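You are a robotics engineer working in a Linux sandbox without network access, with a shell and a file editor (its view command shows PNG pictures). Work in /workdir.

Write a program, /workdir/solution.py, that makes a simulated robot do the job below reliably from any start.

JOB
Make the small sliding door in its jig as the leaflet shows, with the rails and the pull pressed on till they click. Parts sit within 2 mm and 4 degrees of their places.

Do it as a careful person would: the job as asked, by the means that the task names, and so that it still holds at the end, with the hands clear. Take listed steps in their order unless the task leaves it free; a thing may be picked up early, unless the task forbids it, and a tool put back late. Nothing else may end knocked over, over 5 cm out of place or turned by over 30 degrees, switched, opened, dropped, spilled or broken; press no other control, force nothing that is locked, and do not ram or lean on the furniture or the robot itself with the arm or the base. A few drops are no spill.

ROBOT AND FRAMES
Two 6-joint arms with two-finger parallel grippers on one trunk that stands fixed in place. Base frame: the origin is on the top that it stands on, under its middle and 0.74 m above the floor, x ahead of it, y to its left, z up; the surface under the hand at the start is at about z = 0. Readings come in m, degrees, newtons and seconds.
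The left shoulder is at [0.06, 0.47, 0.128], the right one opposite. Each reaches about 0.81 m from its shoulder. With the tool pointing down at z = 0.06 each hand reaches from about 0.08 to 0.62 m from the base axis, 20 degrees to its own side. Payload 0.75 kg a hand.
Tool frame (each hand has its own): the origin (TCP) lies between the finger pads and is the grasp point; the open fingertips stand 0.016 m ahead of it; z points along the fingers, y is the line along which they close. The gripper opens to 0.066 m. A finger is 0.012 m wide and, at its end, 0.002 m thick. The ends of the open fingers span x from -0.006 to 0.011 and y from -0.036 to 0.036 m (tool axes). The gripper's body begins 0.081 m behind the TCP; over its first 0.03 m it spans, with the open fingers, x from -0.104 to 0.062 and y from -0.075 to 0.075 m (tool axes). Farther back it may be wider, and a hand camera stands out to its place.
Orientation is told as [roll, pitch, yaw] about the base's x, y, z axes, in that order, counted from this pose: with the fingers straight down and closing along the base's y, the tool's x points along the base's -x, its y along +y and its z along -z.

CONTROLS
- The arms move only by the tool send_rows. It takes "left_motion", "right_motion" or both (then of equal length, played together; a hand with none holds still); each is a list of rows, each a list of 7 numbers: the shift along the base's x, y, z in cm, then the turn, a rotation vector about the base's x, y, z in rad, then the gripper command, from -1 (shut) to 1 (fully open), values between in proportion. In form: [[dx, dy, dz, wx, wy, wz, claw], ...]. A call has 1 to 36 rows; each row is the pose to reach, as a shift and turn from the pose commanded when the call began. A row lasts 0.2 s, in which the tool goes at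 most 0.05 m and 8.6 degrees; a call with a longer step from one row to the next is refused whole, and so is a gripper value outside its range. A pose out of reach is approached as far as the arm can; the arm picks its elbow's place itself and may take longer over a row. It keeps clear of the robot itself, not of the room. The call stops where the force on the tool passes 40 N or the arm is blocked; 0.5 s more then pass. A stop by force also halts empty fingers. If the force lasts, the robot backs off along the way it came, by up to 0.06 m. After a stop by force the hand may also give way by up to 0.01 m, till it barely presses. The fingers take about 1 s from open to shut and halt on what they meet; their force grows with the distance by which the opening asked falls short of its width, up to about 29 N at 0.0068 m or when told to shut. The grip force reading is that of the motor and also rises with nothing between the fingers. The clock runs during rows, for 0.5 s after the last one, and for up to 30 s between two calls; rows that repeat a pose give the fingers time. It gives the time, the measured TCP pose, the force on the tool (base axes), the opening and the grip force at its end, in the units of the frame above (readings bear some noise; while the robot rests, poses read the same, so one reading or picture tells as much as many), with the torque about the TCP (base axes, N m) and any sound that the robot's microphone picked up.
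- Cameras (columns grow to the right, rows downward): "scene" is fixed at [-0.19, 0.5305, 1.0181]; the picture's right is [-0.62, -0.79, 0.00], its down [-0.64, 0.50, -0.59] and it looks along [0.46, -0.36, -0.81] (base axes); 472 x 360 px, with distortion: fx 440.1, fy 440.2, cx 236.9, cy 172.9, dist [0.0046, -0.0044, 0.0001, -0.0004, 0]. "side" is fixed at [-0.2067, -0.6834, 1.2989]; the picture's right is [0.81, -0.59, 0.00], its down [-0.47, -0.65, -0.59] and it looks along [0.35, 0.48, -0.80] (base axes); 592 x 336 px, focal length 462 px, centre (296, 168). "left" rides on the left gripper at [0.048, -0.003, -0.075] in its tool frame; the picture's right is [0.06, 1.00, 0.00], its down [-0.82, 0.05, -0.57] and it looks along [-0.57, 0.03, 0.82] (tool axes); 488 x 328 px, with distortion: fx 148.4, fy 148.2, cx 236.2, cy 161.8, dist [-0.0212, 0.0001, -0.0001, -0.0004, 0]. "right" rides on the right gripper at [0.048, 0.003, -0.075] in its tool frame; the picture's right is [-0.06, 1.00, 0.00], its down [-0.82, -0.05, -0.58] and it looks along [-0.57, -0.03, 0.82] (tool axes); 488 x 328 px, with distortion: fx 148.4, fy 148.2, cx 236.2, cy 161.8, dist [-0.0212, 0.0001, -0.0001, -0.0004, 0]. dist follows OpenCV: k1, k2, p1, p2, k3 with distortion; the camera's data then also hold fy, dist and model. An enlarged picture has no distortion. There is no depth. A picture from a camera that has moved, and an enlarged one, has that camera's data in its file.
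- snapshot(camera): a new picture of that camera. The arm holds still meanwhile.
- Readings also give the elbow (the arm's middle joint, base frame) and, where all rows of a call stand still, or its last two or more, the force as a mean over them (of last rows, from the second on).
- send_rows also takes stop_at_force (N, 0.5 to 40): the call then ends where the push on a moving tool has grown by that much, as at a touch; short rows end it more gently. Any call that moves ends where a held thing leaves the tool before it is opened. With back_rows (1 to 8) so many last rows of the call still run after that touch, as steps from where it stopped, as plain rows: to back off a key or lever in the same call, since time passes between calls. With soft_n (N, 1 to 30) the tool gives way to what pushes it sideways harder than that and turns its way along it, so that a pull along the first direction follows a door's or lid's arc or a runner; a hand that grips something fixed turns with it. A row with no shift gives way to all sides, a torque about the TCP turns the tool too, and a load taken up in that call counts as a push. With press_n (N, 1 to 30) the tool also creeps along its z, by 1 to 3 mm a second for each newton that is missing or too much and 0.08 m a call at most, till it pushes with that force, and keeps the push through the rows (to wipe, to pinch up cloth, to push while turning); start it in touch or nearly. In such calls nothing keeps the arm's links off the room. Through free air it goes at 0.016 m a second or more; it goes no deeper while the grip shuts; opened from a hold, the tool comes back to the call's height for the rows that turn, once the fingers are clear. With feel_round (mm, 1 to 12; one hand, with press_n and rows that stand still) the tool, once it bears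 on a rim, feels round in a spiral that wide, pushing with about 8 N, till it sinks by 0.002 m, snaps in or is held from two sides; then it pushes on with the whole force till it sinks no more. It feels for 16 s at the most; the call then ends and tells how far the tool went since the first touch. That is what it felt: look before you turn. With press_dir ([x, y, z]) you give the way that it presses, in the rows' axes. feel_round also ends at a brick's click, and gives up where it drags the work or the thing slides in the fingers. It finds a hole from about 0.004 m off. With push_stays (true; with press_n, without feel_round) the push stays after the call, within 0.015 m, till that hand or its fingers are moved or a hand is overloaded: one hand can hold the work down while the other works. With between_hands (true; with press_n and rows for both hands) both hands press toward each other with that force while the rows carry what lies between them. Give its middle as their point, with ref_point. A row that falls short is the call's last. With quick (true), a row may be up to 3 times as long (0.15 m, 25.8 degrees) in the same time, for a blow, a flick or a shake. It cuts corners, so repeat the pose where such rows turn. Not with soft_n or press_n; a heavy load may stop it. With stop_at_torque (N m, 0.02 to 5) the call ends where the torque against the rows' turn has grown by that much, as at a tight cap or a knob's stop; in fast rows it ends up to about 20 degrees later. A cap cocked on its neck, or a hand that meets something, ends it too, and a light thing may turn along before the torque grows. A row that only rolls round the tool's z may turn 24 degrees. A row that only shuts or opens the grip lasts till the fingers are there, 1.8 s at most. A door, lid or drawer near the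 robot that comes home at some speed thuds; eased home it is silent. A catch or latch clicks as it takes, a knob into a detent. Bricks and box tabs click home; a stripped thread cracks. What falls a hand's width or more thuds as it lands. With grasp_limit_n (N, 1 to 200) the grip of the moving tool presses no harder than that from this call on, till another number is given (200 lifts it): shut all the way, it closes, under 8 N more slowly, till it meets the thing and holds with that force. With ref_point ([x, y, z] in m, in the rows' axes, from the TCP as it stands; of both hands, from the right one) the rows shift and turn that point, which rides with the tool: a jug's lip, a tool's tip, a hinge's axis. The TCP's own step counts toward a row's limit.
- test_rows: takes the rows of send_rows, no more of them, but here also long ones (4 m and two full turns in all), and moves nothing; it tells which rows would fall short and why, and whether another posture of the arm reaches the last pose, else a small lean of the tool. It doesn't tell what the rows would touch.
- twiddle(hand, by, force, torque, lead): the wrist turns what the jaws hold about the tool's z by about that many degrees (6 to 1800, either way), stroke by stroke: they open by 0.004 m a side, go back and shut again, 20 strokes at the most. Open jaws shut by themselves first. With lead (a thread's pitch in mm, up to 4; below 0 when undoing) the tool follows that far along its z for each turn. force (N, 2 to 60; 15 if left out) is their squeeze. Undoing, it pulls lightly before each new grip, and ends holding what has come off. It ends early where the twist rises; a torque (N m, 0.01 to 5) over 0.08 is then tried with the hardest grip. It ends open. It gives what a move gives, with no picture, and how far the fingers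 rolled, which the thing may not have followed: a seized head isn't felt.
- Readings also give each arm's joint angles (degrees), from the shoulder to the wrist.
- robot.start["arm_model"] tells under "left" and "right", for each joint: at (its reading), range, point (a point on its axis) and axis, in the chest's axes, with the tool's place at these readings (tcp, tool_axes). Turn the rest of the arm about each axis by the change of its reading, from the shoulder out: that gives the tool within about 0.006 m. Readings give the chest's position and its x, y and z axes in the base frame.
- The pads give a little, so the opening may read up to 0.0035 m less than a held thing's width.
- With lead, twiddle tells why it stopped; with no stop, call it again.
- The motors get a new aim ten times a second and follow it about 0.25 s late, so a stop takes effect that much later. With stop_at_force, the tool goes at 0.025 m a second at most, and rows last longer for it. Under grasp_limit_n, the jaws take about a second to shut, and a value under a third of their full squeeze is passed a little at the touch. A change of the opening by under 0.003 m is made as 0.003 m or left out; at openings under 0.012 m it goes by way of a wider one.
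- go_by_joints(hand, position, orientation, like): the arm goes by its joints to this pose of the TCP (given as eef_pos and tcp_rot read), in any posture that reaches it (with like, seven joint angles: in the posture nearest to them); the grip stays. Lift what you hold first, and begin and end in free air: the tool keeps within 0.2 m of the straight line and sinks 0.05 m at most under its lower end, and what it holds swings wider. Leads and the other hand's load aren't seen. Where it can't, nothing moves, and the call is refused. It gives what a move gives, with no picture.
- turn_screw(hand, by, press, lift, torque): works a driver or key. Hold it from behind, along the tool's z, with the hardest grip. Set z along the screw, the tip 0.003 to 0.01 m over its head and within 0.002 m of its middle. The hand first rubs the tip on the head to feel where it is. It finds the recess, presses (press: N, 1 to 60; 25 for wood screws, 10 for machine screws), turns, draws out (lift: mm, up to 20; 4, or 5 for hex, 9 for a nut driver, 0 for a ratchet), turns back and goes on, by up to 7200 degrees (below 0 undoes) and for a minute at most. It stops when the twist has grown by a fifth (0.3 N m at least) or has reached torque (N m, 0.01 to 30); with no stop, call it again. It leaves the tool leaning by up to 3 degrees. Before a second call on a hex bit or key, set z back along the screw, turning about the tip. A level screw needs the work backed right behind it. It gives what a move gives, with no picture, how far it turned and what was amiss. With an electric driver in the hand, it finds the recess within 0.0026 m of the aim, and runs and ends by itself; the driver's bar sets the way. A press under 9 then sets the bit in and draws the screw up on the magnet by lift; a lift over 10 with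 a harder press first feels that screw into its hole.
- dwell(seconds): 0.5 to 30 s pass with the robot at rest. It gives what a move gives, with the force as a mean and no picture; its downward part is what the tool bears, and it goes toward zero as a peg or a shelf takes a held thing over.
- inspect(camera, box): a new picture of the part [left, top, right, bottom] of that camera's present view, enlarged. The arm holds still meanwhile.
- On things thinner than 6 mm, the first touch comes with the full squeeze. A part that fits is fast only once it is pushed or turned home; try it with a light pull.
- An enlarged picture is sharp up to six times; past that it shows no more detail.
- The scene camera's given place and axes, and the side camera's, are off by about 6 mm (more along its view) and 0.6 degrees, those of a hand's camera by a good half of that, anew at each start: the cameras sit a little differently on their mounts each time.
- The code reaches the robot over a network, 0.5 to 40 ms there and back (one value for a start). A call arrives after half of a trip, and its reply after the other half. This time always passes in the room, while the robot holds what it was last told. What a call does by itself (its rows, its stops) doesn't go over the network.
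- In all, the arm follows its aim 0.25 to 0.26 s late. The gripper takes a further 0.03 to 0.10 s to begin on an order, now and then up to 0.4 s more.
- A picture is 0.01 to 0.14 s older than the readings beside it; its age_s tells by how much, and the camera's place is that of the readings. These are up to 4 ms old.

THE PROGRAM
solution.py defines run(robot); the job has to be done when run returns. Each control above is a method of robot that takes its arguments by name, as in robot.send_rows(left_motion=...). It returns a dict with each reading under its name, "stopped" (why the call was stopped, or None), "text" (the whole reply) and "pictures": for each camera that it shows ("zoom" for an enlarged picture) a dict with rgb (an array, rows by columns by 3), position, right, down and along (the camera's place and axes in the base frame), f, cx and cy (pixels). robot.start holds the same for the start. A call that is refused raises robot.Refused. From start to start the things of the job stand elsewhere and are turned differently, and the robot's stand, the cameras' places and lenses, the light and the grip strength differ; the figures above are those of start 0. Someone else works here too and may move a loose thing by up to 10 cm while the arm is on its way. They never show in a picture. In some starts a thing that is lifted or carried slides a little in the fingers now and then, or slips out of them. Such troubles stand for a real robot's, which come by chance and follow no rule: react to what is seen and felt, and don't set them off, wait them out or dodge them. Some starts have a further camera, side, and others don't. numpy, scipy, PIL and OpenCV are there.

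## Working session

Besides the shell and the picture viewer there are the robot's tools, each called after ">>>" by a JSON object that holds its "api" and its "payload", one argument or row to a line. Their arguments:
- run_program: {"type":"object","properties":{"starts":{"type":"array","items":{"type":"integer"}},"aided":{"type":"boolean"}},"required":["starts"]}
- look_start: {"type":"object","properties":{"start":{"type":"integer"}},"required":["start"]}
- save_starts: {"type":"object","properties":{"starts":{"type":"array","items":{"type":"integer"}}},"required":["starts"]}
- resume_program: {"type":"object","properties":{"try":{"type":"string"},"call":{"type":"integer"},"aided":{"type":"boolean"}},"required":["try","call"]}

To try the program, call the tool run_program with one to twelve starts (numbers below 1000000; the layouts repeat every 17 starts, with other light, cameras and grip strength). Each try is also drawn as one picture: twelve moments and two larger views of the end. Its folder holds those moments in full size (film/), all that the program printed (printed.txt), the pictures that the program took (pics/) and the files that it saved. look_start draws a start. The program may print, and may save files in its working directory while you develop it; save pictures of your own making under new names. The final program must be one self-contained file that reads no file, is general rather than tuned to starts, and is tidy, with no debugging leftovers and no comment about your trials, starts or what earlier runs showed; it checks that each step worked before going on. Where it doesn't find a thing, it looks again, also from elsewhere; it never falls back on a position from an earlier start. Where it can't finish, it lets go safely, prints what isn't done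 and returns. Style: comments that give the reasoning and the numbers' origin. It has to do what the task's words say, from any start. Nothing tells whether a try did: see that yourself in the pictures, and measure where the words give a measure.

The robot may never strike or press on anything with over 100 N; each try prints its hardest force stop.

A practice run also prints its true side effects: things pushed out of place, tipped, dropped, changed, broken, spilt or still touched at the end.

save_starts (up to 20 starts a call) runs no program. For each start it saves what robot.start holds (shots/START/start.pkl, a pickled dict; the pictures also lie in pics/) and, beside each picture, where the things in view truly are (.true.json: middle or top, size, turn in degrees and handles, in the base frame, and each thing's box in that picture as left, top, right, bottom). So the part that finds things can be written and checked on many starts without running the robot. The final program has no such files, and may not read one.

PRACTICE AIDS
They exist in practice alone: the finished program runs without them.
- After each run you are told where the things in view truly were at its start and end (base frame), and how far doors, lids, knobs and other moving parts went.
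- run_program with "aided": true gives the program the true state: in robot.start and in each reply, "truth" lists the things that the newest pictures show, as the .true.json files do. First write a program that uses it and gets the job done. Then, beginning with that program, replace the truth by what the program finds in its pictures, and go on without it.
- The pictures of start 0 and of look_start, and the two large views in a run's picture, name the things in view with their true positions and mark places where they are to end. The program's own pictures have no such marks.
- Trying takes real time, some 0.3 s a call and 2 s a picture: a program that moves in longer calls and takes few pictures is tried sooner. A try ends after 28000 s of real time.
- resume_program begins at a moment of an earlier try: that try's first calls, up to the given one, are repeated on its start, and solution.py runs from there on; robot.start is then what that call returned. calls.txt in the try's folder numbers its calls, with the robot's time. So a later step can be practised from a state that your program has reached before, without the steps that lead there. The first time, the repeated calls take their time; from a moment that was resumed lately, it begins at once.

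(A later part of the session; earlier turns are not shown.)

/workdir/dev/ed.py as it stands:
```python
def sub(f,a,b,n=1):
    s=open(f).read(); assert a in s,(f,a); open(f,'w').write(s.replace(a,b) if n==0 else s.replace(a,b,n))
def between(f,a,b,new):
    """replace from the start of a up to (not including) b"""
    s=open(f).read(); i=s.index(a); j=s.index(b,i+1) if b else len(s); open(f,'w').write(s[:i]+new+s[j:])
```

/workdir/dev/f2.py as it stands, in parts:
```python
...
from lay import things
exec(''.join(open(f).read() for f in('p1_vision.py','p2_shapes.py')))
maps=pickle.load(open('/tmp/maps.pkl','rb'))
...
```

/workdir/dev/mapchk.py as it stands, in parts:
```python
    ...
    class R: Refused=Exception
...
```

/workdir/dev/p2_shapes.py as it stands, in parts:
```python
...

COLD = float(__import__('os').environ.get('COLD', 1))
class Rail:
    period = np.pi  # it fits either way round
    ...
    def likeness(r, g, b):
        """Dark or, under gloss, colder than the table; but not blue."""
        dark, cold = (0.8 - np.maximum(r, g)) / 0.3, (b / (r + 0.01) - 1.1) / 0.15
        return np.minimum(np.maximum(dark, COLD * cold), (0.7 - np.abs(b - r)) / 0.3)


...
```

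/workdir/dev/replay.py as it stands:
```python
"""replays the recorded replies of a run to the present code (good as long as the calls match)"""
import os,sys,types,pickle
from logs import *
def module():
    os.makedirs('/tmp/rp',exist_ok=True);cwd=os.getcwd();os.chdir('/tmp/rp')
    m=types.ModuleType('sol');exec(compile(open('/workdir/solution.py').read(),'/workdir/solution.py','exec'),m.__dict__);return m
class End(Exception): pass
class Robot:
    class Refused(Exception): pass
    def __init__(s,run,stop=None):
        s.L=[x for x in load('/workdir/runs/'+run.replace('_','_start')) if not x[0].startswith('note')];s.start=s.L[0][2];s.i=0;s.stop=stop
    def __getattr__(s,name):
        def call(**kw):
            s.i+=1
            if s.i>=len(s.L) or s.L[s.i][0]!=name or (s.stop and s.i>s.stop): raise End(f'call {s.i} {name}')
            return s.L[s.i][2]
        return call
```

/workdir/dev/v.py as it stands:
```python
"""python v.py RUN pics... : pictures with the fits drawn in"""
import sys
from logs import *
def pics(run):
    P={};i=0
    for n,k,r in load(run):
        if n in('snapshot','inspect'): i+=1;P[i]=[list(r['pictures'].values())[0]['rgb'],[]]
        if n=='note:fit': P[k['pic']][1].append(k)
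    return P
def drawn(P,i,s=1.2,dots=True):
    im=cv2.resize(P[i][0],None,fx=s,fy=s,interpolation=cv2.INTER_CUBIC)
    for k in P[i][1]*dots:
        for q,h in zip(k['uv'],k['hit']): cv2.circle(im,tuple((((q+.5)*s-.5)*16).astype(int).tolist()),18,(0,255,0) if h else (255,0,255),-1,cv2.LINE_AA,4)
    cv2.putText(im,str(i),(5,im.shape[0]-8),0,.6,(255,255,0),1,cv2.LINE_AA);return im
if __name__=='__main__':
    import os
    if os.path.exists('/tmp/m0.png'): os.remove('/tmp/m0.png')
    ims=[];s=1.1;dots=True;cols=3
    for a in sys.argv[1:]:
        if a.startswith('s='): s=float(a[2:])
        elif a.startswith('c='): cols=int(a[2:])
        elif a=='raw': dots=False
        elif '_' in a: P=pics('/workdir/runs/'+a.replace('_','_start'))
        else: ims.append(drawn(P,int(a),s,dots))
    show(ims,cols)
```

```bash
cd /workdir/dev; cat p4_arm.py; cat mapchk.py
```

```text
# ---------------------------------------------------------------- moving an arm

FULL_STRETCH = 0.597  # from shoulder to wrist; the straight arm gives 0.606
TRAVEL_Z = 0.06  # for the lowest point: 3 cm over the finished door, less the centimetre that the arm hangs low
TOUCH = 8  # N of downward push; the joints' friction alone reads as up to 5
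FIRM = 33  # N; a fit takes up to 25, and the arm stops by itself at 40
PLAY = spread(0.7, 0.2)  # the part of the tool's error that changes from posture to posture


class Trouble(Exception):
    """A step didn't go as planned."""


class Obstacles:
    """What stands taller than the parts: the robot's mast and bases, the leaflet, and the walls round the table."""

    def __init__(self):
        self.bases, self.leaflets = [], []

    def distance(self, points):
        x, y, z = np.moveaxis(points, -1, 0)
        gaps = [np.hypot(x, y) - np.where(z < 0.08, 0.05, 0.03), 0.68 - x, 0.66 - np.abs(y)]
        gaps += [np.hypot(x - base[0], y - base[1]) - 0.085 for base in self.bases]
        for T in self.leaflets:
            x, y, z = np.moveaxis(carry(inv(T), points), -1, 0)
            before_face = z * np.sin(25 * DEG) - x * np.cos(25 * DEG)  # it leans back by more than that
            gaps.append(np.max([before_face, np.abs(y) - LEAFLET[1] / 2, z - LEAFLET[2]], 0))
        return np.min(gaps, 0)

    def room(self, tools, balls):
        """For each tool pose, the least gap to the balls (x, y, z, radius) that ride with the tool."""
        return np.min(self.distance(np.array([carry(T, balls[:, :3]) for T in tools])) - balls[:, 3], -1)


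class Arm:
    """One arm. Goals are true poses; `aim` is the commanded pose, in the terms of the readings."""

    def __init__(self, robot, side, belief, obstacles):
        self.robot, self.side, self.belief, self.obstacles = robot, side, belief, obstacles
        self.chain = Chain(robot.start["arm_model"][side], robot.start["chest position"])
        obstacles.bases.append(self.chain.shoulder)
        self.load = None
        self.now = Posture(side, self.chain, robot.start)
        self.chain.mount = inv(self.now.read) @ Picture(robot.start["pictures"][side]).given
        self.aim, self.claw, self.clicked, self.parked = self.now.read, 1.0, False, False
        # The readings are some degrees off. Constant offsets of the joints, most at the wrist, explain nearly all.
        about_shoulder = adjoint(pose(self.chain.shoulder))
        doubts = {"joints": np.diag((np.array([0.8, 1, 1, 2.5, 2, 3]) * DEG) ** 2), "sag": np.eye(6) * (1.5 * DEG) ** 2,
                  "stand": about_shoulder @ spread(2.5, 0.3) @ about_shoulder.T, "play": PLAY,
                  "mount": spread([2.5, 2.5, 5], 0.35)}
        self.names = [(side, name) for name in doubts]
        for name, cov in zip(self.names, doubts.values()):
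            belief.renew(name, cov)

    @property
    def tool(self):
        return self.now.tool(self.belief.mean)

    @property
    def camera(self):
        return self.now.camera(self.belief.mean)

    def rows(self, path):
        return {self.side + "_motion": [[*map(float, gap(T, self.aim) * (100, 100, 100, 1, 1, 1)), self.claw] for T in path]}

    def call(self, control, **arguments):
        try:
            reply = getattr(self.robot, control)(**arguments)
        except self.robot.Refused as refusal:
            raise Trouble(f"the robot refused {control}: {refusal}")
        if any(sound in str(reply.get("heard")) for sound in ("snap", "click")):
            self.clicked, self.load = True, None  # the part now belongs to the door and mustn't be carried off
        return reply

    def send(self, path, **options):
        """Plays a list of aims; tells whether the call ran to its end."""
        reply = self.call("send_rows", **self.rows(path), **options)
        before, self.now = self.now, Posture(self.side, self.chain, reply)
        # After a stop, a row out of reach or a search by feel, the robot counts on from where the tool is.
        self.aim = self.now.read if reply["stopped"] or options or "out of reach" in reply["text"] else path[-1]
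        self.parked = False
        travel = np.linalg.norm(self.now.angles - before.angles)
        self.belief.renew((self.side, "play"), PLAY, keep=np.exp(-travel / (60 * DEG)))
        if self.load and self.now.opening < self.load.kind.size[1]:
            name, self.load = self.load.kind.name, None
            raise Trouble(f"the {name} slipped out of the fingers")
        return not reply["stopped"]

    def grip(self, opening):
        self.claw = float(2 * opening / FULL_OPENING - 1)
        self.send([self.aim] * 3)

    def reachable(self, goal):
        """The goal, drawn in toward the shoulder as far as need be."""
        arm = carry(goal, WRIST) - self.chain.shoulder
        share = np.sqrt(FULL_STRETCH ** 2 - arm[2] ** 2) / np.linalg.norm(arm[:2])
        return shifted(goal, arm * (1, 1, 0) * min(0, share - 1))

    def aim_for(self, goal):
        """The reading at which the tool would truly be at the goal."""
        mean = self.belief.mean
        goal = inv(from_vec(mean[self.side, "stand"])) @ self.reachable(goal)
        angles = self.chain.inverse(goal)
        errors = mean[self.side, "joints"] + mean[self.side, "sag"] * self.chain.jacobian(angles)[2]
        return self.chain.swing(angles, -errors) @ goal

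    def way(self, start, end, step, turn_step):
        """Aims along a straight line, turning the way round that the last joint allows."""
        turn = sum(sign * (self.chain.bearing(T) + self.chain.roll(T)) for sign, T in ((1, end), (-1, start)))
        shift, tilt = np.split(gap(shifted(end, 0, (0, 0, -turn)), start), 2)
        count = int(max(np.linalg.norm(shift) / step, (abs(turn) + np.linalg.norm(tilt)) / turn_step)) + 1
        shares = np.r_[np.arange(0.5, count) / count, 1]
        return [shifted(shifted(start, s * shift, s * tilt), 0, (0, 0, s * turn)) for s in shares]

    def allows(self, goal):
        """Whether the robot would let the tool come down to this goal."""
        end = self.aim_for(goal)
        path = self.way(self.aim, self.aim_for(raised(goal, 0.06)), 1.0, 60 * DEG) + [end]
        reply = self.call("test_rows", **self.rows(path))
        note('test', n=len(path), reply=str(reply)[:400])  #DEV
        return f"row {len(path)}:" not in reply["text"]

    def move(self, goal, step=0.03):
        """Goes straight to a goal in free air and comes to rest."""
        path = self.way(self.aim, self.aim_for(goal), step, 7 * DEG)
        for first in range(0, len(path), 24):
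            piece = path[first:first + 24]
            if not self.send(piece + piece[-1:]):
                raise Trouble(f"the {self.side} arm was stopped on its way")
        # The aim is only reckoned, so it is drawn toward the reading; that keeps errors from adding up.
        self.aim = shifted(self.aim, *np.split(0.25 * gap(self.now.read, self.aim), 2))

    def aloft(self, tool):
        """The pose, raised till the fingertips and the load are at travelling height even if they droop by 2 degrees."""
        points = np.r_[[TIP], carry(self.load.held, corners(self.load.kind))] if self.load else TIP[None]
        lowest = np.min(carry(tool, points)[:, 2] - 2 * DEG * np.linalg.norm(points, axis=1))
        return raised(tool, max(0, TRAVEL_Z - lowest))

    def rise(self):
        if self.aloft(self.tool)[2, 3] > self.tool[2, 3] + 0.02:
            self.move(self.aloft(self.tool), step=0.015)

    def risk(self, route):
        """Grows steeply as the hand or its load comes within 5 cm of something along a route, a little with length."""
        balls = HAND_BALLS
        if self.load:
            outline = np.concatenate([corners(self.load.kind) * (share, 1, 1) for share in (1 / 3, 1)])
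            balls = np.r_[balls, np.c_[carry(self.load.held, outline), np.zeros(8)]]
        tools = [T for start, end in zip(route, route[1:]) for T in self.way(start, end, 0.03, 10 * DEG)]
        return np.sum((np.maximum(0.05 - self.obstacles.room(tools, balls), 0) / 0.02) ** 4) + 0.03 * len(tools)

    def travel(self, goal):
        """Up, across and down to the goal; across by way of the free middle of the table if that is safer."""
        self.rise()
        start, end = self.tool, self.reachable(self.aloft(goal))
        routes = [[start, end]]
        if self.risk(routes[0]) > 1:
            for x, y in itertools.product((0.22, 0.29, 0.36), (0.05, 0.15, 0.25, 0.35, 0.45)):
                via = np.array([x, y * self.chain.sign, max(start[2, 3], end[2, 3])])
                unturned, turned = (shifted(T, via - T[:3, 3]) for T in (start, end))
                routes += [[start, *middle, end] for middle in ([unturned], [turned], [unturned, turned])]
        route = min(routes, key=self.risk)
        if len(routes) > 1: note('route', straight=self.risk(routes[0]), best=self.risk(route), via=[T[:3, 3] * 1000 for T in route])  #DEV
        for T in route[1:]:
            self.move(T)
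        if goal[2, 3] < end[2, 3]:
            self.move(goal, step=0.01)

    def park(self):
        if not self.parked:
            self.travel(hand_pose((0.30, self.chain.shoulder[1], 0.25), 0))
            self.parked = True

    def nudge(self, step, point=np.eye(4), rows=1):
        """Shifts and turns the aim about a frame that rides with the tool."""
        step = np.asarray(step, float)
        return self.send([shifted(self.aim @ point, *np.split(step * (i + 1) / rows, 2)) @ inv(point)
                          for i in range(rows)])

    def steer(self, goal, point=np.eye(4), within=2 * MM):
        """Eases a frame that rides with the tool down to its goal; tells whether it got there without a touch.

        The joints stick until the aim is some millimetres ahead, so each step adds a share of what is missing.
        """
        limit = np.repeat([3 * MM, DEG], 3)
        for steps in range(50):
            miss = gap(goal, self.tool @ point)
            aside = np.linalg.norm(miss * (1, 1, 0, 0.1, 0.1, 0.1))
            note('steer', miss=miss * U, push=self.now.push, lag=gap(self.now.read, self.aim) * U)  #DEV
            if aside < within * max(1, steps / 15) and miss[2] > -0.6 * MM:
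                return True
            step = np.clip(miss * (0.7, 0.7, 0.5, 0.4, 0.4, 0.6), -limit, limit)
            if self.now.push > TOUCH or not self.nudge(step, point):
                break
        return False

    def over(self, goal, height):
        """The pose from which the shoulder alone swings a frame down by this height to its goal."""
        arm = goal[:3, 3] - self.chain.shoulder
        turn = np.cross(arm, (0, 0, height)) / np.sum(arm[:2] ** 2)
        return shifted(goal, np.cross(turn, arm), turn)

    def bend(self, turns):
        return self.send([self.chain.swing(self.now.angles, turns) @ self.aim])

    def align(self, goal, point, lever, within):
        """Turns the wrist's joints till the shoulder alone would land the frame on its goal."""
        lag = gap(self.now.read, self.aim)[:2]
        for steps in range(30):
            J = self.chain.jacobian(self.now.angles + self.belief.mean[self.side, "joints"])[:, [1, 3, 4, 5]]
            J[:3] += np.cross(J[3:].T, self.tool[:3, :3] @ point[:3, 3]).T
            turns = np.linalg.solve(J[[0, 1, 2, 5]], gap(goal, self.tool @ point)[[0, 1, 2, 5]])[1:]
            moves = J[:, 1:].T * turns[:, None] * (1, 1, 0, 0, 0, lever)
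            note('align', aside=moves.sum(0)[[0, 1, 5]] * 1000, turns=turns / DEG * 10, miss=gap(goal, self.tool @ point) * U)  #DEV
            if np.linalg.norm(moves.sum(0)) < within * (1 + steps / 15):
                break
            if np.linalg.norm(gap(self.now.read, self.aim)[:2] - lag) > 0.01:
                raise Trouble(f"the {self.side} hand is caught on something")
            turns *= np.linalg.norm(moves, axis=1) > within / 2
            self.bend(np.r_[0, 0, 0, np.clip(0.7 * turns, -0.5 * DEG, 0.5 * DEG)])

    def sink(self, height, point, force=TOUCH):
        """Lowers a frame by the shoulder alone to a height, or till it pushes with that force or something clicks."""
        for _ in range(60):
            left = (self.tool @ point)[2, 3] - height
            note('sink', left=left * 1000, at=to_vec(self.tool @ point) * U, F=self.now.force, push=self.now.push, k=self.clicked)  #DEV
            if left < 0.5 * MM or self.clicked or self.now.push > force or np.linalg.norm(self.now.force) > FIRM:
                return
            if not self.dip(np.clip(left, MM, 2 * MM)):
                return

    def feel(self, reach_mm):
        """Feels round, pushing lightly, till what is under the tool drops into its place."""
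        self.ease()
        self.send([self.aim] * 3, press_n=12, feel_round=reach_mm, press_dir=[0, 0, -1])

    def ease(self):
        """Takes the push off, so that the hand doesn't jump when it lets go."""
        for _ in range(20):
            if self.now.push > 4:
                self.dip(-2 * MM)

    def back_off(self):
        """Leaves the work the way the hand came down on it."""
        self.ease()
        self.dip(-0.015)
        self.rise()

    def drag(self, shift):
        """Draws the tool along what it touches, pushing with 5 to 10 N."""
        start, length = self.tool[:3, 3], np.linalg.norm(shift)
        for _ in range(5 + int(length / (1.5 * MM))):
            note('drag', went=(self.tool[:3, 3] - start) * 1000, want=shift * 1000, push=self.now.push)  #DEV
            if (self.tool[:3, 3] - start) @ shift > length ** 2:
                return
            lift = np.clip(self.now.push - 7.5, -3, 3) * 0.5 * MM
            self.nudge([*shift[:2] / length * 1.5 * MM, lift, 0, 0, 0])

    def dip(self, depth):
        return self.bend(np.eye(6)[1] * depth / -self.now.levers[1])

    def picture(self, box=None):
        if box is None:
            picture = Picture(self.call("snapshot", camera=self.side)["pictures"][self.side])
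        else:
            picture = Picture(self.call("inspect", camera=self.side, box=box)["pictures"]["zoom"])
        blank_fingers(picture, inv(self.tool) @ self.camera, self.now.opening)
        return picture

    def pictures(self):
        """The band behind and before the fingers at twice the size, and the whole view."""
        return [self.picture(box) for box in ([114, 0, 358, 164], [114, 150, 358, 314], None)]

    def find_fingers(self):
        """Learns how the camera sits on the hand."""
        def seen(mean):
            return inv(self.now.camera(mean)) @ self.now.tool(mean)

        picture = self.picture([110, 100, 370, 275])
        picture.blind[:] = 0
        fit = Fit([picture], lambda eye: (finger_edges(self.now.opening), {}), *self.belief.predict(seen, self.names))
        if fit.share() > 0.6:
            self.belief.update(seen, self.names, fit)
"""scores of true and false candidates on the first map of each run"""
from replay import *
import collections
m=module();S=collections.defaultdict(lambda:([],[]))
for d in sorted(glob.glob('/workdir/runs/0*')):
    fs=sorted(glob.glob(d+'/map*.npy'),key=lambda f:int(f.split('map')[1][:-4]))
    if not fs or d.split('/')[-1]<sys.argv[1]: continue
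    t=m.TableMap.__new__(m.TableMap);x,y=(np.arange(a,b,t.CELL) for a,b in zip(t.LOW,t.HIGH));t.points=np.stack(np.meshgrid(x,y,[.014]),-1)[:,:,0].astype(np.float32)
    t.colours=np.load(fs[0]).astype(np.float32);t.taken=[]
    f=open(d+'/log.pkl','rb');truth={}
    for i in range(45):
        n,k,r=pickle.load(f)
        if i==0: start=r
        for q in (r.get('truth') or []) if isinstance(r,dict) else []:
            if 'centre' in q: truth[q['name'],tuple(np.round(q['centre'],2))]=q
    if not truth: continue
    class R: Refused=Exception
    R.start=start;j=m.Job(R);j.obstacles.leaflets=t.leaflet()
    for kind in m.KINDS:
        true=[np.array(q['centre'][:2]) for (n,_),q in truth.items() if all(w in n for w in kind.name.split())]
        found=t.parts(kind,[],j.obstacles)
        for p in true: S[kind.name][0].append((round(max([s for s,T in found if np.linalg.norm(T[:2,3]-p)<.03]+[0]),2),d[-3:]))
        S[kind.name][1].extend((round(s,2),d[-3:],np.round(T[:2,3]*1000).astype(int).tolist()) for s,T in found if all(np.linalg.norm(T[:2,3]-p)>.03 for p in true))
for k,(a,b) in S.items(): print(k,len(a),'worst true',*[f'{s}:{r}' for s,r in sorted(a)[:5]],'| false',len(b),*[f'{s}:{r}:{p}' for s,r,p in sorted(b)[::-1][:5]])
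```

```bash
cd /workdir/dev; cat p1_vision.py; cat p3_belief.py
```

```text
import itertools
from collections import namedtuple
from contextlib import suppress

import cv2
import numpy as np
from scipy.spatial.transform import Rotation

MM = 1e-3
DEG = np.pi / 180
GAMMA = 2.2


# ---------------------------------------------------------------- poses (4 x 4 matrices)

def pose(place=(0, 0, 0), turn=(0, 0, 0)):
    """The pose with this place and this rotation vector."""
    T = np.eye(4)
    T[:3, :3] = cv2.Rodrigues(np.array(turn, float))[0]
    T[:3, 3] = place
    return T


def flat(x, y, z=0.0, yaw=0.0):
    return pose((x, y, z), (0, 0, yaw))


def inv(T):
    out = np.eye(4)
    out[:3, :3] = T[:3, :3].T
    out[:3, 3] = -out[:3, :3] @ T[:3, 3]
    return out


def from_vec(d):
    return pose(d[:3], d[3:])


def to_vec(T):
    return np.r_[T[:3, 3], Rotation.from_matrix(T[:3, :3]).as_rotvec()]


def carry(T, points):
    return np.asarray(points, float) @ T[:3, :3].T + T[:3, 3]


def gap(goal, T):
    """The shift and the turn, along the outer frame's axes, that take T to the goal."""
    return np.r_[goal[:3, 3] - T[:3, 3], to_vec(goal @ inv(T))[3:]]


def shifted(T, shift, turn=(0, 0, 0)):
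    """T shifted, and turned about its own origin, along the outer frame's axes."""
    out = pose(turn=turn) @ T
    out[:3, 3] = T[:3, 3] + shift
    return out


def raised(T, height):
    return shifted(T, (0, 0, height))


def yaw_of(T):
    return np.arctan2(T[1, 0], T[0, 0])


def wrap(angle, period=2 * np.pi):
    return (angle + period / 2) % period - period / 2


def adjoint(T):
    """Re-expresses a small motion given in frame T in the frame that T is given in."""
    R, (x, y, z) = T[:3, :3], T[:3, 3]
    out = np.kron(np.eye(2), R)
    out[:3, 3:] = np.array([[0, -z, y], [z, 0, -x], [-y, x, 0]]) @ R
    return out


def spread(mm, degrees):
    """Covariance of a pose; each argument is one deviation or three."""
    return np.diag(np.r_[np.ones(3) * mm * MM, np.ones(3) * degrees * DEG] ** 2)


# ---------------------------------------------------------------- pictures and edges

class Picture:
    def __init__(self, data):
        self.rgb = np.asarray(data["rgb"], np.float32)
        self.size = np.array(self.rgb.shape[1::-1])
        self.f = np.array([data["f"], data.get("fy", data["f"])])
        self.centre = np.array([data["cx"], data["cy"]]) - 0.5  # counted from the first pixel's middle
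        self.dist = np.array(data.get("dist", np.zeros(5)), float)
        self.given = np.eye(4)
        self.given[:3, :3] = Rotation.from_matrix(np.c_[data["right"], data["down"], data["along"]]).as_matrix()
        self.given[:3, 3] = data["position"]
        self.blind = np.zeros(self.rgb.shape[:2], np.uint8)
        self.since = np.eye(4)  # how the camera has moved since it took the picture

    def project(self, points):
        """Pixels of points given in the camera's frame."""
        points = carry(self.since, points)
        xy = points[..., :2] / np.maximum(points[..., 2:], 1e-3)
        k1, k2, p1, p2, _ = self.dist
        x, y = np.clip(xy[..., 0], -3, 3), np.clip(xy[..., 1], -3, 3)
        r2 = np.minimum(x * x + y * y, 9.0)  # the lens formula folds back far outside the picture
        skew = np.stack([2 * p1 * x * y + p2 * (r2 + 2 * x * x), p1 * (r2 + 2 * y * y) + 2 * p2 * x * y], -1)
        return (xy * (1 + k1 * r2 + k2 * r2 * r2)[..., None] + skew) * self.f + self.centre

    def depth(self, points):
        return carry(self.since, points)[..., 2]

    def open_at(self, uv):
        col, row = np.moveaxis(np.clip(np.rint(uv), 0, self.size - 1).astype(int), -1, 0)
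        return self.blind[row, col] == 0

    def shows(self, points):
        uv = self.project(points)
        return (self.depth(points) > 0.01) & np.all((uv >= 3) & (uv <= self.size - 4), -1) & self.open_at(uv)

    def colours(self, uv):
        uv = np.asarray(uv, np.float32)
        rows = uv.reshape(len(uv), -1, 2)
        got = cv2.remap(self.rgb, rows, None, cv2.INTER_CUBIC, borderMode=cv2.BORDER_REPLICATE)
        return got.reshape(*uv.shape[:-1], 3)


class Edge:
    """A line on a body across which a mix of (red, green, blue, greatest, least) rises toward `side`.

    Of two mixes either may show it. `slack` is how far the real line may lie from this one.
    """

    floor = -np.inf

    def __init__(self, name, points, side, mix, contrast, slack=0.1 * MM):
        self.name, self.points, self.contrast, self.slack = name, np.asarray(points, float), contrast, slack
        self.side = np.broadcast_to(np.asarray(side, float), self.points.shape)
        self.mix = np.broadcast_to(mix, (2, 5))

    def moved(self, T, name, slack):
        return type(self)(name, carry(T, self.points), self.side @ T[:3, :3].T, self.mix, self.contrast, slack)


class HueEdge(Edge):
    """All that lacks the hue counts alike; else a dark joint beside the edge would make a second step."""

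    floor = 0.0


def line(a, b):
    return np.linspace(a, b, max(8, int(np.linalg.norm(np.subtract(b, a)) / (0.5 * MM))))


def hidden(points, eye, boxes):
    """Which points one of the boxes (pose, half sizes, as backdrop too) hides from the eye."""
    out = np.zeros(len(points), bool)
    for T, half, as_backdrop in boxes:
        start = carry(inv(T), points)
        way = carry(inv(T), eye) - start + 1e-12
        a, b = (-half - start) / way, (half - start) / way
        enter, leave = np.minimum(a, b).max(1), np.maximum(a, b).min(1)
        out |= (enter < leave) & (enter < 1) & ((leave > 0) | as_backdrop)
    return out


class Probes:
    """Short search lines across a body's edges, about every 7 pixels, for the body at pose T in the camera.

    Of pictures that share a viewpoint, the first that shows a stretch of an edge is used for it.
    """

    def __init__(self, pictures, T, model):
        self.pictures, rows = pictures, []
        eyes = [tuple(inv(picture.since @ T)[:3, 3]) for picture in pictures]
        for eye, sources in itertools.groupby(range(len(pictures)), eyes.__getitem__):
            eye, sources = np.array(eye), list(sources)
            edges, boxes = model(eye)
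            for edge in edges:
                seen = carry(T, edge.points)
                left = ~hidden(edge.points, eye, [box for name, box in boxes.items() if name != edge.name])
                for source in sources:
                    picture, stretch = pictures[source], len(rows)
                    uv, shown = picture.project(seen), left & picture.shows(seen)
                    run = np.r_[0, np.cumsum(np.linalg.norm(np.diff(uv, axis=0), axis=1))]
                    index = np.flatnonzero(shown & (run > 3) & (run < run[-1] - 3))  # corners are blurred
                    index = index[np.unique(run[index] // 7, return_index=True)[1]]
                    slacks = edge.slack * picture.f[0] / picture.depth(seen[index])
                    rows += [(source, stretch, edge, edge.points[i], edge.side[i], uv[i + 1] - uv[i - 1], slack)
                             for i, slack in zip(index, slacks)]
                    left &= ~shown
        self.count = len(rows)
        if not rows:
            return
        rows.sort(key=lambda row: row[0])
        self.source, self.stretch, edges, self.points, side, along, self.slack = map(np.array, zip(*rows))
        self.names, self.mix, self.contrast, self.floor = (np.array([getattr(edge, key) for edge in edges])
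                                                           for key in ("name", "mix", "contrast", "floor"))
        self.uv = self.each(Picture.project, carry(T, self.points))
        self.along = along / np.linalg.norm(along, axis=1, keepdims=True)
        self.normal = self.along @ np.array([[0.0, 1], [-1, 0]])
        self.normal *= np.where(self.offsets(T, 1e-4 * side) < 0, -1, 1)[:, None]
        self.slope = np.stack([self.offsets(T @ from_vec(1e-5 * d)) * 1e5 for d in np.eye(6)], 1)

    def each(self, method, values):
        return np.concatenate([method(self.pictures[n], values[self.source == n]) for n in np.unique(self.source)])

    def offsets(self, T, shift=0.0):
        return np.sum((self.each(Picture.project, carry(T, self.points + shift)) - self.uv) * self.normal, 1)

    def steps(self, reach, most):
        """Offsets (pixels; nan for none) of the strongest fitting colour steps within reach of each probe."""
        across = np.arange(-np.ceil(reach.max()) - 2, np.ceil(reach.max()) + 2.1, 0.5)
        uv = self.uv[:, None] + across[:, None] * self.normal[:, None]
        rgb = np.mean([self.each(Picture.colours, uv + s * self.along[:, None]) for s in (-2, -1, 0, 1, 2)], 0)
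        light = rgb.max(2, keepdims=True)
        rgb = np.dstack([rgb, light, rgb.min(2)])
        value = np.einsum("pak,pmk->pam", rgb, self.mix)
        strength = ((value[:, 4:] - value[:, :-4]) / (np.maximum(light[:, 4:], light[:, :-4]) + 25))[:, 1:-1]
        # The lens blurs light, not pixel values, so a step is placed on the values with the gamma taken out.
        linear = np.einsum("pak,pmk->pam", np.maximum(rgb, 0) ** GAMMA, self.mix * np.abs(self.mix) ** (GAMMA - 1))
        linear = np.maximum(linear, self.floor[:, None, None])
        rise = linear[:, 4:] - linear[:, :-4]
        left, mid, right = rise[:, :-2], rise[:, 1:-1], rise[:, 2:]
        place = across[3:-3, None] + 0.25 * (right - left) / np.maximum(2 * mid - left - right, 1e-6)
        fits = (mid >= left) & (mid > right) & (strength > self.contrast[:, None, None])
        fits &= (np.abs(place) <= reach[:, None, None]) & self.each(Picture.open_at, uv[:, 3:-3])[..., None]
        strength, place = (strength * fits).reshape(self.count, -1), place.reshape(self.count, -1)
        best = np.argsort(-strength, 1)[:, :most]
        strength, place = np.take_along_axis(strength, best, 1), np.take_along_axis(place, best, 1)
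        return np.where(strength > 0, place, np.nan), strength


def consensus(probes, mean, cov, noise):
    """The small motion that lays most probes on colour steps: a beam search, one Kalman update per probe."""
    deviation = np.sqrt(np.einsum("pi,ij,pj->p", probes.slope, cov, probes.slope))
    places, strengths = probes.steps(np.clip(3 * deviation + np.abs(probes.slope @ mean) + 2, 3, 60), 6)
    order = np.random.default_rng(0).permutation(probes.count)
    rank = np.array([np.sum(probes.stretch[order[:k]] == probes.stretch[i]) for k, i in enumerate(order)])
    means, covs, scores = mean[None], cov[None], np.zeros(1)
    to_pixels = np.linalg.qr(probes.slope, "r").T / np.sqrt(probes.count)
    for i in order[np.argsort(rank, kind="stable")][:90]:  # the edges take turns, so short ones count too
        found = ~np.isnan(places[i])
        if not found.any():
            continue
        gain = covs @ probes.slope[i]
        variance = gain @ probes.slope[i] + noise ** 2 + probes.slack[i] ** 2
        miss = places[i, found] - (means @ probes.slope[i])[:, None]
        odds = 3.5 + 0.7 * np.log(strengths[i, found] / probes.contrast[i]).clip(0, 1.5)
        odds = odds - 0.5 * (miss ** 2 / variance[:, None] + np.log(variance)[:, None])
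        table = scores[:, None] + np.c_[np.zeros(len(scores)), odds]
        parent, choice = np.unravel_index(np.argsort(-table, axis=None)[:400], table.shape)
        share = ((choice > 0) / variance[parent])[:, None] * gain[parent]
        means = means[parent] + share * miss[parent, choice - 1][:, None]
        covs = covs[parent] - share[:, :, None] * gain[parent][:, None]
        # Of guesses that are alike in place and in certainty only the best stays, or they would crowd out the others.
        keys = np.c_[means @ to_pixels / noise, np.linalg.slogdet(covs)[1] / 4].round()
        kept = np.sort(np.unique(keys, axis=0, return_index=True)[1])[:120]
        means, covs, scores = means[kept], covs[kept], table[parent, choice][kept]
    return means[0]


class Fit:
    """A body's pose T in the camera's frame, from its edges and an expected pose with covariance cov.

    model(eye) gives the edges and the hiding boxes for an eye point, all in the body's frame. The pictures' own
    evidence is kept as weighted equations `slope @ motion = miss` about T.
    """

    def __init__(self, pictures, model, expected, cov):
        self.T, self.hit, self.names = expected, np.zeros(1, bool), np.array([""])
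        for noise in (1.5, 1.0, 0.7, None, None):
            probes = Probes(pictures, self.T, model)
            if probes.count < 8:
                return
            mean = to_vec(inv(self.T) @ expected)
            motion = consensus(probes, mean, cov, noise) if noise else self.polish(probes, mean, cov)
            self.T = self.T @ from_vec(motion)
        stray = to_vec(inv(expected) @ self.T)
        self.hit &= stray @ np.linalg.solve(cov, stray) < 25  # five deviations away lie the edges of something else

    def share(self, name=None):
        """The share of the probes, or of those on the edges of that name, that found their edge."""
        hit = self.hit if name is None else self.hit[self.names == name]
        return hit.sum() / max(len(hit), 1)

    def polish(self, probes, mean, cov):
        near = np.hypot(1, 2 * probes.slack)  # pixels within which a step counts as the edge
        places = probes.steps(1 + near, 1)[0][:, 0]
        seen, places = ~np.isnan(places), np.nan_to_num(places)
        # Blur and shade shift a whole edge at once, so an edge counts as 4 readings at most,
        # each good to 0.25 pixel and the edge's slack.
        trust = np.minimum(1, 4 / np.maximum(np.bincount(probes.stretch, seen), 1))[probes.stretch]
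        trust = trust / (0.25 ** 2 + probes.slack ** 2)
        prior, motion = np.linalg.inv(cov), np.zeros(6)
        for width in (1.0, 0.8, 0.6, 0.6):
            weight = seen * trust / (1 + ((places - probes.slope @ motion) / (width * near)) ** 4)
            motion = np.linalg.solve(prior + (probes.slope.T * weight) @ probes.slope,
                                     prior @ mean + probes.slope.T @ (weight * places))
        miss = places - probes.slope @ motion
        self.slope, self.miss = probes.slope * np.sqrt(weight)[:, None], miss * np.sqrt(weight)
        self.hit, self.names = seen & (np.abs(miss) < near), probes.names
        self.probes = probes  #DEV
        return motion


# ---------------------------------------------------------------- what is believed about the arms and the things

class Belief:
    """A Kalman filter over named blocks of six numbers."""

    def __init__(self):
        self.mean, self.cov = {}, np.zeros((0, 0))

    def span(self, name):
        first = 6 * list(self.mean).index(name)
        return slice(first, first + 6)

    def renew(self, name, cov, keep=0.0):
        """Forgets a block, all but the share `keep`, and gives it the spread cov instead."""
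        if name not in self.mean:
            self.mean[name], self.cov = np.zeros(6), np.pad(self.cov, (0, 6))
        self.scale(name, np.full(6, keep))
        self.loosen(name, (1 - keep ** 2) * cov)

    def scale(self, name, factors):
        self.mean[name] = self.mean[name] * factors
        self.cov[self.span(name)] *= factors[:, None]
        self.cov[:, self.span(name)] *= factors

    def loosen(self, name, cov):
        self.cov[self.span(name), self.span(name)] += cov

    def slopes(self, function, names):
        """How the pose function(mean) moves, in its own frame, with each number."""
        back, out = inv(function(self.mean)), np.zeros((6, len(self.cov)))
        for name in names:
            moved = np.array([back @ function({**self.mean, name: self.mean[name] + 1e-6 * d}) for d in np.eye(6)])
            out[:, self.span(name)] = moved[:, (0, 1, 2, 2, 0, 1), (3, 3, 3, 1, 2, 0)].T * 1e6
        return out

    def predict(self, function, names):
        slopes = self.slopes(function, names)
        return function(self.mean), slopes @ self.cov @ slopes.T + spread(0.01, 0.01)

    def update(self, function, names, fit):
        """Takes in a fit of the pose function(mean); repeated, because the first corrections are degrees large."""
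        before = now = np.concatenate(list(self.mean.values()))
        basis, slope = np.linalg.qr(fit.slope)
        for _ in range(3):
            rows = slope @ self.slopes(function, names)
            miss = basis.T @ fit.miss - slope @ to_vec(inv(fit.T) @ function(self.mean)) + rows @ (now - before)
            gain = self.cov @ rows.T @ np.linalg.inv(rows @ self.cov @ rows.T + np.eye(6))
            now = before + gain @ miss
            self.mean = dict(zip(self.mean, now.reshape(-1, 6)))
        rest = np.eye(len(now)) - gain @ rows
        self.cov = rest @ self.cov @ rest.T + gain @ gain.T


class Chain:
    """One arm's kinematics from robot.start["arm_model"]; its third entry is no joint."""

    JOINTS = [0, 1, 3, 4, 5, 6]

    def __init__(self, model, chest):
        self.axes, self.points, at = (np.array(model[key])[self.JOINTS] for key in ("axis", "point", "at"))
        self.at, self.chest = at * DEG, pose(chest)
        self.tool = pose(model["tcp"], Rotation.from_matrix(np.transpose(model["tool_axes"])).as_rotvec())
        self.shoulder = self.points[1] + chest
        self.sign = np.sign(self.shoulder[1])  # the right arm is the left one's mirror image

    def links(self, angles):
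        links = [self.chest]
        for axis, point, angle in zip(self.axes, self.points, angles - self.at):
            turn = pose(turn=axis * angle)
            turn[:3, 3] = point - turn[:3, :3] @ point
            links.append(links[-1] @ turn)
        return np.array(links[1:])

    def forward(self, angles):
        return self.links(angles)[-1] @ self.tool

    def swing(self, angles, turns):
        """The motion, in the base frame, that these turns of the joints give the hand."""
        return self.forward(angles + turns) @ inv(self.forward(angles))

    def jacobian(self, angles):
        links = self.links(angles)
        axes = np.einsum("jab,jb->ja", links[:, :3, :3], self.axes)
        points = np.einsum("jab,jb->ja", links[:, :3, :3], self.points) + links[:, :3, 3]
        return np.c_[np.cross(axes, (links[-1] @ self.tool)[:3, 3] - points), axes].T

    def bearing(self, T):
        return np.arctan2(*(carry(T, WRIST) - self.shoulder)[1::-1])

    def roll(self, T):
        """About the last joint's angle for a tool that points down."""
        return wrap(heading_of(T) - self.bearing(T))

    def stretch(self, T):
        return np.linalg.norm(carry(T, WRIST) - self.shoulder)

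    def inverse(self, goal):
        angles = np.array([-self.sign * self.bearing(goal), 0, 90 * DEG, 0, 90 * DEG, self.sign * self.roll(goal)])
        for _ in range(12):
            J = self.jacobian(angles)
            step = np.linalg.solve(J.T @ J + 1e-4 * np.eye(6), J.T @ gap(goal, self.forward(angles)))
            angles = angles + step / max(1, 2 * np.abs(step).max())
        return angles


# The hand in its tool frame. A hand's heading is the way that its camera looks, the tool's -x.
DOWN = np.diag([-1.0, 1, -1, 1])  # the tool pointing down with heading 0
WRIST = np.array([0, 0, -0.2])
TIP = np.array([2.7, 0, 16]) * MM  # between the fingertips
# Corners of a finger, y counted from its pad: tip front, tip back, tip outside, up the outside, up the back.
FINGER = np.array([[7.67, 0, 16.2], [-2.17, -0.1, 16], [7.68, 1.93, 16.18], [17.03, 22.03, -30.23],
                   [-26.73, 6.76, -51.71]]) * MM
FULL_OPENING = 0.066
# Balls (x, y, z, radius) that cover the fingers, the gripper's body and the camera.
HAND_BALLS = np.array([[0, -30, -40, 30], [0, 30, -40, 30], [0, -55, -95, 30], [0, 55, -95, 30], [-80, 0, -100, 30],
                       [35, 0, -90, 30]]) * MM


def heading_of(T):
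    return np.arctan2(-T[0, 1], T[1, 1])


def hand_pose(tip, heading, lean=0.0):
    """The tool with its fingertips at a point; a lean above 0 swings the hand over toward its heading."""
    return flat(*tip, heading) @ pose(turn=(0, lean, 0)) @ DOWN @ pose(-TIP)


def finger_edges(opening):
    front, back, outside, up_outside, up_back = FINGER
    lines = [(front, back, (0, -1, 0)), (outside, 0.2 * outside + 0.8 * up_outside, (0, 1, 1)),
             (back, 0.2 * back + 0.8 * up_back, (0, -1, 0))]
    return [Edge("finger", (line(a, b) + (0, opening / 2, 0)) * mirror, np.multiply(side, mirror), NOT_BLACK[0], 0.2)
            for mirror in ((1, 1, 1), (1, -1, 1)) for a, b, side in lines]


def blank_fingers(picture, mount, opening):
    outline = np.r_[FINGER[[3, 2, 0, 1, 4]], [[-0.03, 0.007, -0.085], [0.02, 0.06, -0.075], [0.017, 0.15, -0.03]]]
    for mirror in ((1, 1, 1), (1, -1, 1)):
        uv = picture.project(carry(inv(mount), (outline + (0, opening / 2, 0)) * mirror)).round().astype(np.int32)
        cv2.fillPoly(picture.blind, [uv], 1)
        cv2.polylines(picture.blind, [uv], True, 1, int(3 + 0.025 * picture.f[0]))


class Posture:
    """An arm's readings at one moment, and where its tool and camera then truly were."""

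    def __init__(self, side, chain, reply):
        self.side, self.chain = side, chain
        turn = Rotation.from_euler("xyz", reply[side + "_tcp_rot"], degrees=True).as_rotvec()
        self.read = pose(reply[side + "_eef_pos"], turn) @ DOWN
        self.angles = np.array(reply[side + "_joint angles"])[Chain.JOINTS] * DEG
        self.opening, self.force = reply[side + "_width"], np.array(reply[side + "_wrist_force"])
        self.rounding = inv(chain.forward(self.angles)) @ self.read
        jacobian = chain.jacobian(self.angles)
        self.levers = jacobian[2]  # a joint sags in proportion to the weight's lever on it
        self.push = np.r_[self.force, reply[side + "_moment"]] @ jacobian[:, 1] / self.levers[1]

    def tool(self, mean):
        angles = self.angles + mean[self.side, "joints"] + mean[self.side, "sag"] * self.levers
        true = self.chain.forward(angles) @ self.rounding
        return from_vec(mean[self.side, "stand"]) @ true @ from_vec(mean[self.side, "play"])

    def camera(self, mean):
        return self.tool(mean) @ self.chain.mount @ from_vec(mean[self.side, "mount"])
```

```bash
cd /workdir/dev; python - <<'E'
from ed import *
sub('mapchk.py',"    R.start=start;","    for p in start['pictures'].values(): p['rgb']=np.zeros((2,2,3))\n    R.start=start;")
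E
export OMP_NUM_THREADS=1; (COLD=0 python mapchk.py 014 2>&1 | cut -c1-260 | tail -8 > /tmp/a0 &  python mapchk.py 014 2>&1 | cut -c1-260 | tail -8 > /tmp/a1; wait); cat /tmp/a0 /tmp/a1
```

```text
blue strip 15 worst true 0.99:t37 0.99:t40 0.99:t42 0.99:t44 0.99:t52 | false 0
red strip 15 worst true 0.79:t40 0.8:t35 0.81:t39 0.81:t42 0.81:t52 | false 0
long rail 30 worst true 0.68:t50 0.87:t49 0.88:t56 0.91:t39 0.92:t44 | false 43 0.54:t56:[114, 168] 0.54:t39:[114, 168] 0.52:t43:[144, -219] 0.5:t35:[150, 216] 0.49:t52:[147, -255]
short rail 30 worst true 0.42:t49 0.62:t35 0.79:t52 0.8:t47 0.81:t35 | false 45 0.57:t49:[-18, 615] 0.49:t40:[-12, 612] 0.43:t52:[267, 258] 0.43:t35:[147, 213] 0.42:t54:[-9, -621]
pull 15 worst true 0.5:t49 0.6:t50 0.61:t35 0.62:t48 0.63:t42 | false 6 0.35:t56:[12, 585] 0.35:t39:[12, 585] 0.34:t52:[9, 582] 0.3:t48:[15, -585] 0.28:t38:[6, -597]
blue strip 15 worst true 0.99:t37 0.99:t40 0.99:t42 0.99:t44 0.99:t52 | false 0
red strip 15 worst true 0.79:t40 0.8:t35 0.81:t39 0.81:t42 0.81:t52 | false 0
long rail 30 worst true 0.72:t50 0.87:t49 0.88:t56 0.91:t39 0.94:t50 | false 44 0.55:t43:[141, -216] 0.54:t56:[114, 168] 0.54:t39:[114, 171] 0.52:t52:[150, -255] 0.5:t38:[195, -276]
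short rail 30 worst true 0.42:t49 0.73:t52 0.75:t35 0.8:t47 0.87:t40 | false 45 0.57:t49:[-18, 615] 0.49:t40:[-12, 612] 0.43:t52:[267, 258] 0.42:t54:[-9, -621] 0.42:t52:[258, 351]
pull 15 worst true 0.5:t49 0.6:t50 0.61:t35 0.62:t48 0.63:t42 | false 6 0.35:t56:[12, 585] 0.35:t39:[12, 585] 0.34:t52:[9, 582] 0.3:t48:[15, -585] 0.28:t38:[6, -597]
```

```bash
cd /workdir/dev; python - <<'E'
from ed import *
sub('p2_shapes.py',"COLD = float(__import__('os').environ.get('COLD', 1))\n","")
sub('p2_shapes.py',"COLD * cold","cold")
E
ls ../runs | tail -12; cat mp.py; cat lay.py | head -30; python mp.py 019_start49 2>&1 | cut -c1-200
```

```text
016_start38
017_start38
018_start38
019_start43
019_start44
019_start47
019_start48
019_start49
019_start50
019_start52
019_start54
019_start56
"""python mp.py RUN [pics] : the last map and some pictures"""
from v import *
d='/workdir/runs/'+sys.argv[1].replace('_','_start')
ims=[]
for f in sorted(glob.glob(d+'/map*.npy'),key=lambda f:int(f.split('map')[1][:-4]))[:2]:
    c=np.moveaxis(np.load(f).astype(np.float32),0,-1);ims.append(np.ascontiguousarray(np.clip(c*170,0,255).astype(np.uint8).transpose(1,0,2)[::-1,::-1]))
P=pics(d);ims+=[drawn(P,int(a),1,False) for a in sys.argv[2:]];show(ims,3)
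import json,glob,pickle,numpy as np,cv2
from logs import show
def things(s):
    seen={}
    for f in glob.glob(f'/workdir/shots/{s%17}/pics/*.true.json'):
        for t in json.load(open(f))['things']: seen[(t['name'],tuple(t['centre']))]=t
    return list(seen.values())
if __name__=='__main__':
    d=pickle.load(open('/workdir/shots/0/start.pkl','rb'))
    for k,v in d['arm_model']['left'].items(): print(k,v)
    print(d['arm_model'].keys(), d.keys())
    ims=[]
    for s in range(17):
        d=pickle.load(open(f'/workdir/shots/{s}/start.pkl','rb'))
        print(s,[ (c,p['position'].round(2).tolist(),round(p['f'])) for c,p in d['pictures'].items() if c in('scene','side')],d['pictures']['left']['f'],d['pictures']['left']['rgb'].shape[:2],d['arm_model']['left']['point'][0],np.round(d['left_eef_pos'],2),np.round(d['right_eef_pos'],2))
        im=np.full((270,400,3),225,np.uint8)
        P=lambda x,y:(int(200-y*330),int(250-x*330))
        cv2.circle(im,P(0,0),17,(90,90,90),-1)
        for y in(-.47,.47): cv2.circle(im,P(.04,y),20,(90,90,90),-1);cv2.circle(im,P(.04,y),int(.6*330),(0,160,0),1)
        for t in things(s):
            a=np.radians(t['yaw']);R=np.array([[np.cos(a),-np.sin(a)],[np.sin(a),np.cos(a)]])
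            c=np.array([[1,1],[1,-1],[-1,-1],[-1,1]])*np.array(t['size'][:2])/2@R.T+t['centre'][:2]
            col={'red':(220,0,0),'blu':(0,0,220),'lon':(0,0,0),'sho':(0,0,0),'bra':(200,150,0)}.get(t['name'][:3])
            pts=np.array([P(*q) for q in c],np.int32)
            cv2.fillPoly(im,[pts],col) if col else cv2.polylines(im,[pts],True,(120,80,40),1)
        cv2.putText(im,str(s),(5,20),0,.6,(0,0,0),1);cv2.rectangle(im,(0,0),(399,269),(0,0,0),1);ims.append(im)
    show(ims,4)
Traceback (most recent call last):
  File "/workdir/dev/mp.py", line 7, in <module>
    P=pics(d);ims+=[drawn(P,int(a),1,False) for a in sys.argv[2:]];show(ims,3)
  File "/workdir/dev/v.py", line 6, in pics
    for n,k,r in load(run):
                 ~~~~^^^^^
  File "/workdir/dev/logs.py", line 4, in load
    f=open(glob.glob(d+'/**/log.pkl',recursive=True)[0],'rb'); out=[]
           ~~~~~~~~~~~~~~~~~~~~~~~~~~~~~~~~~~~~~~~~~^^^
IndexError: list index out of range
```

```bash
cd /workdir/dev; python mp.py 019_49 2>&1 | cut -c1-200; cp /tmp/m0.png /tmp/m1.png; python lay.py >/dev/null 2>&1
```

```text
(no output)
```

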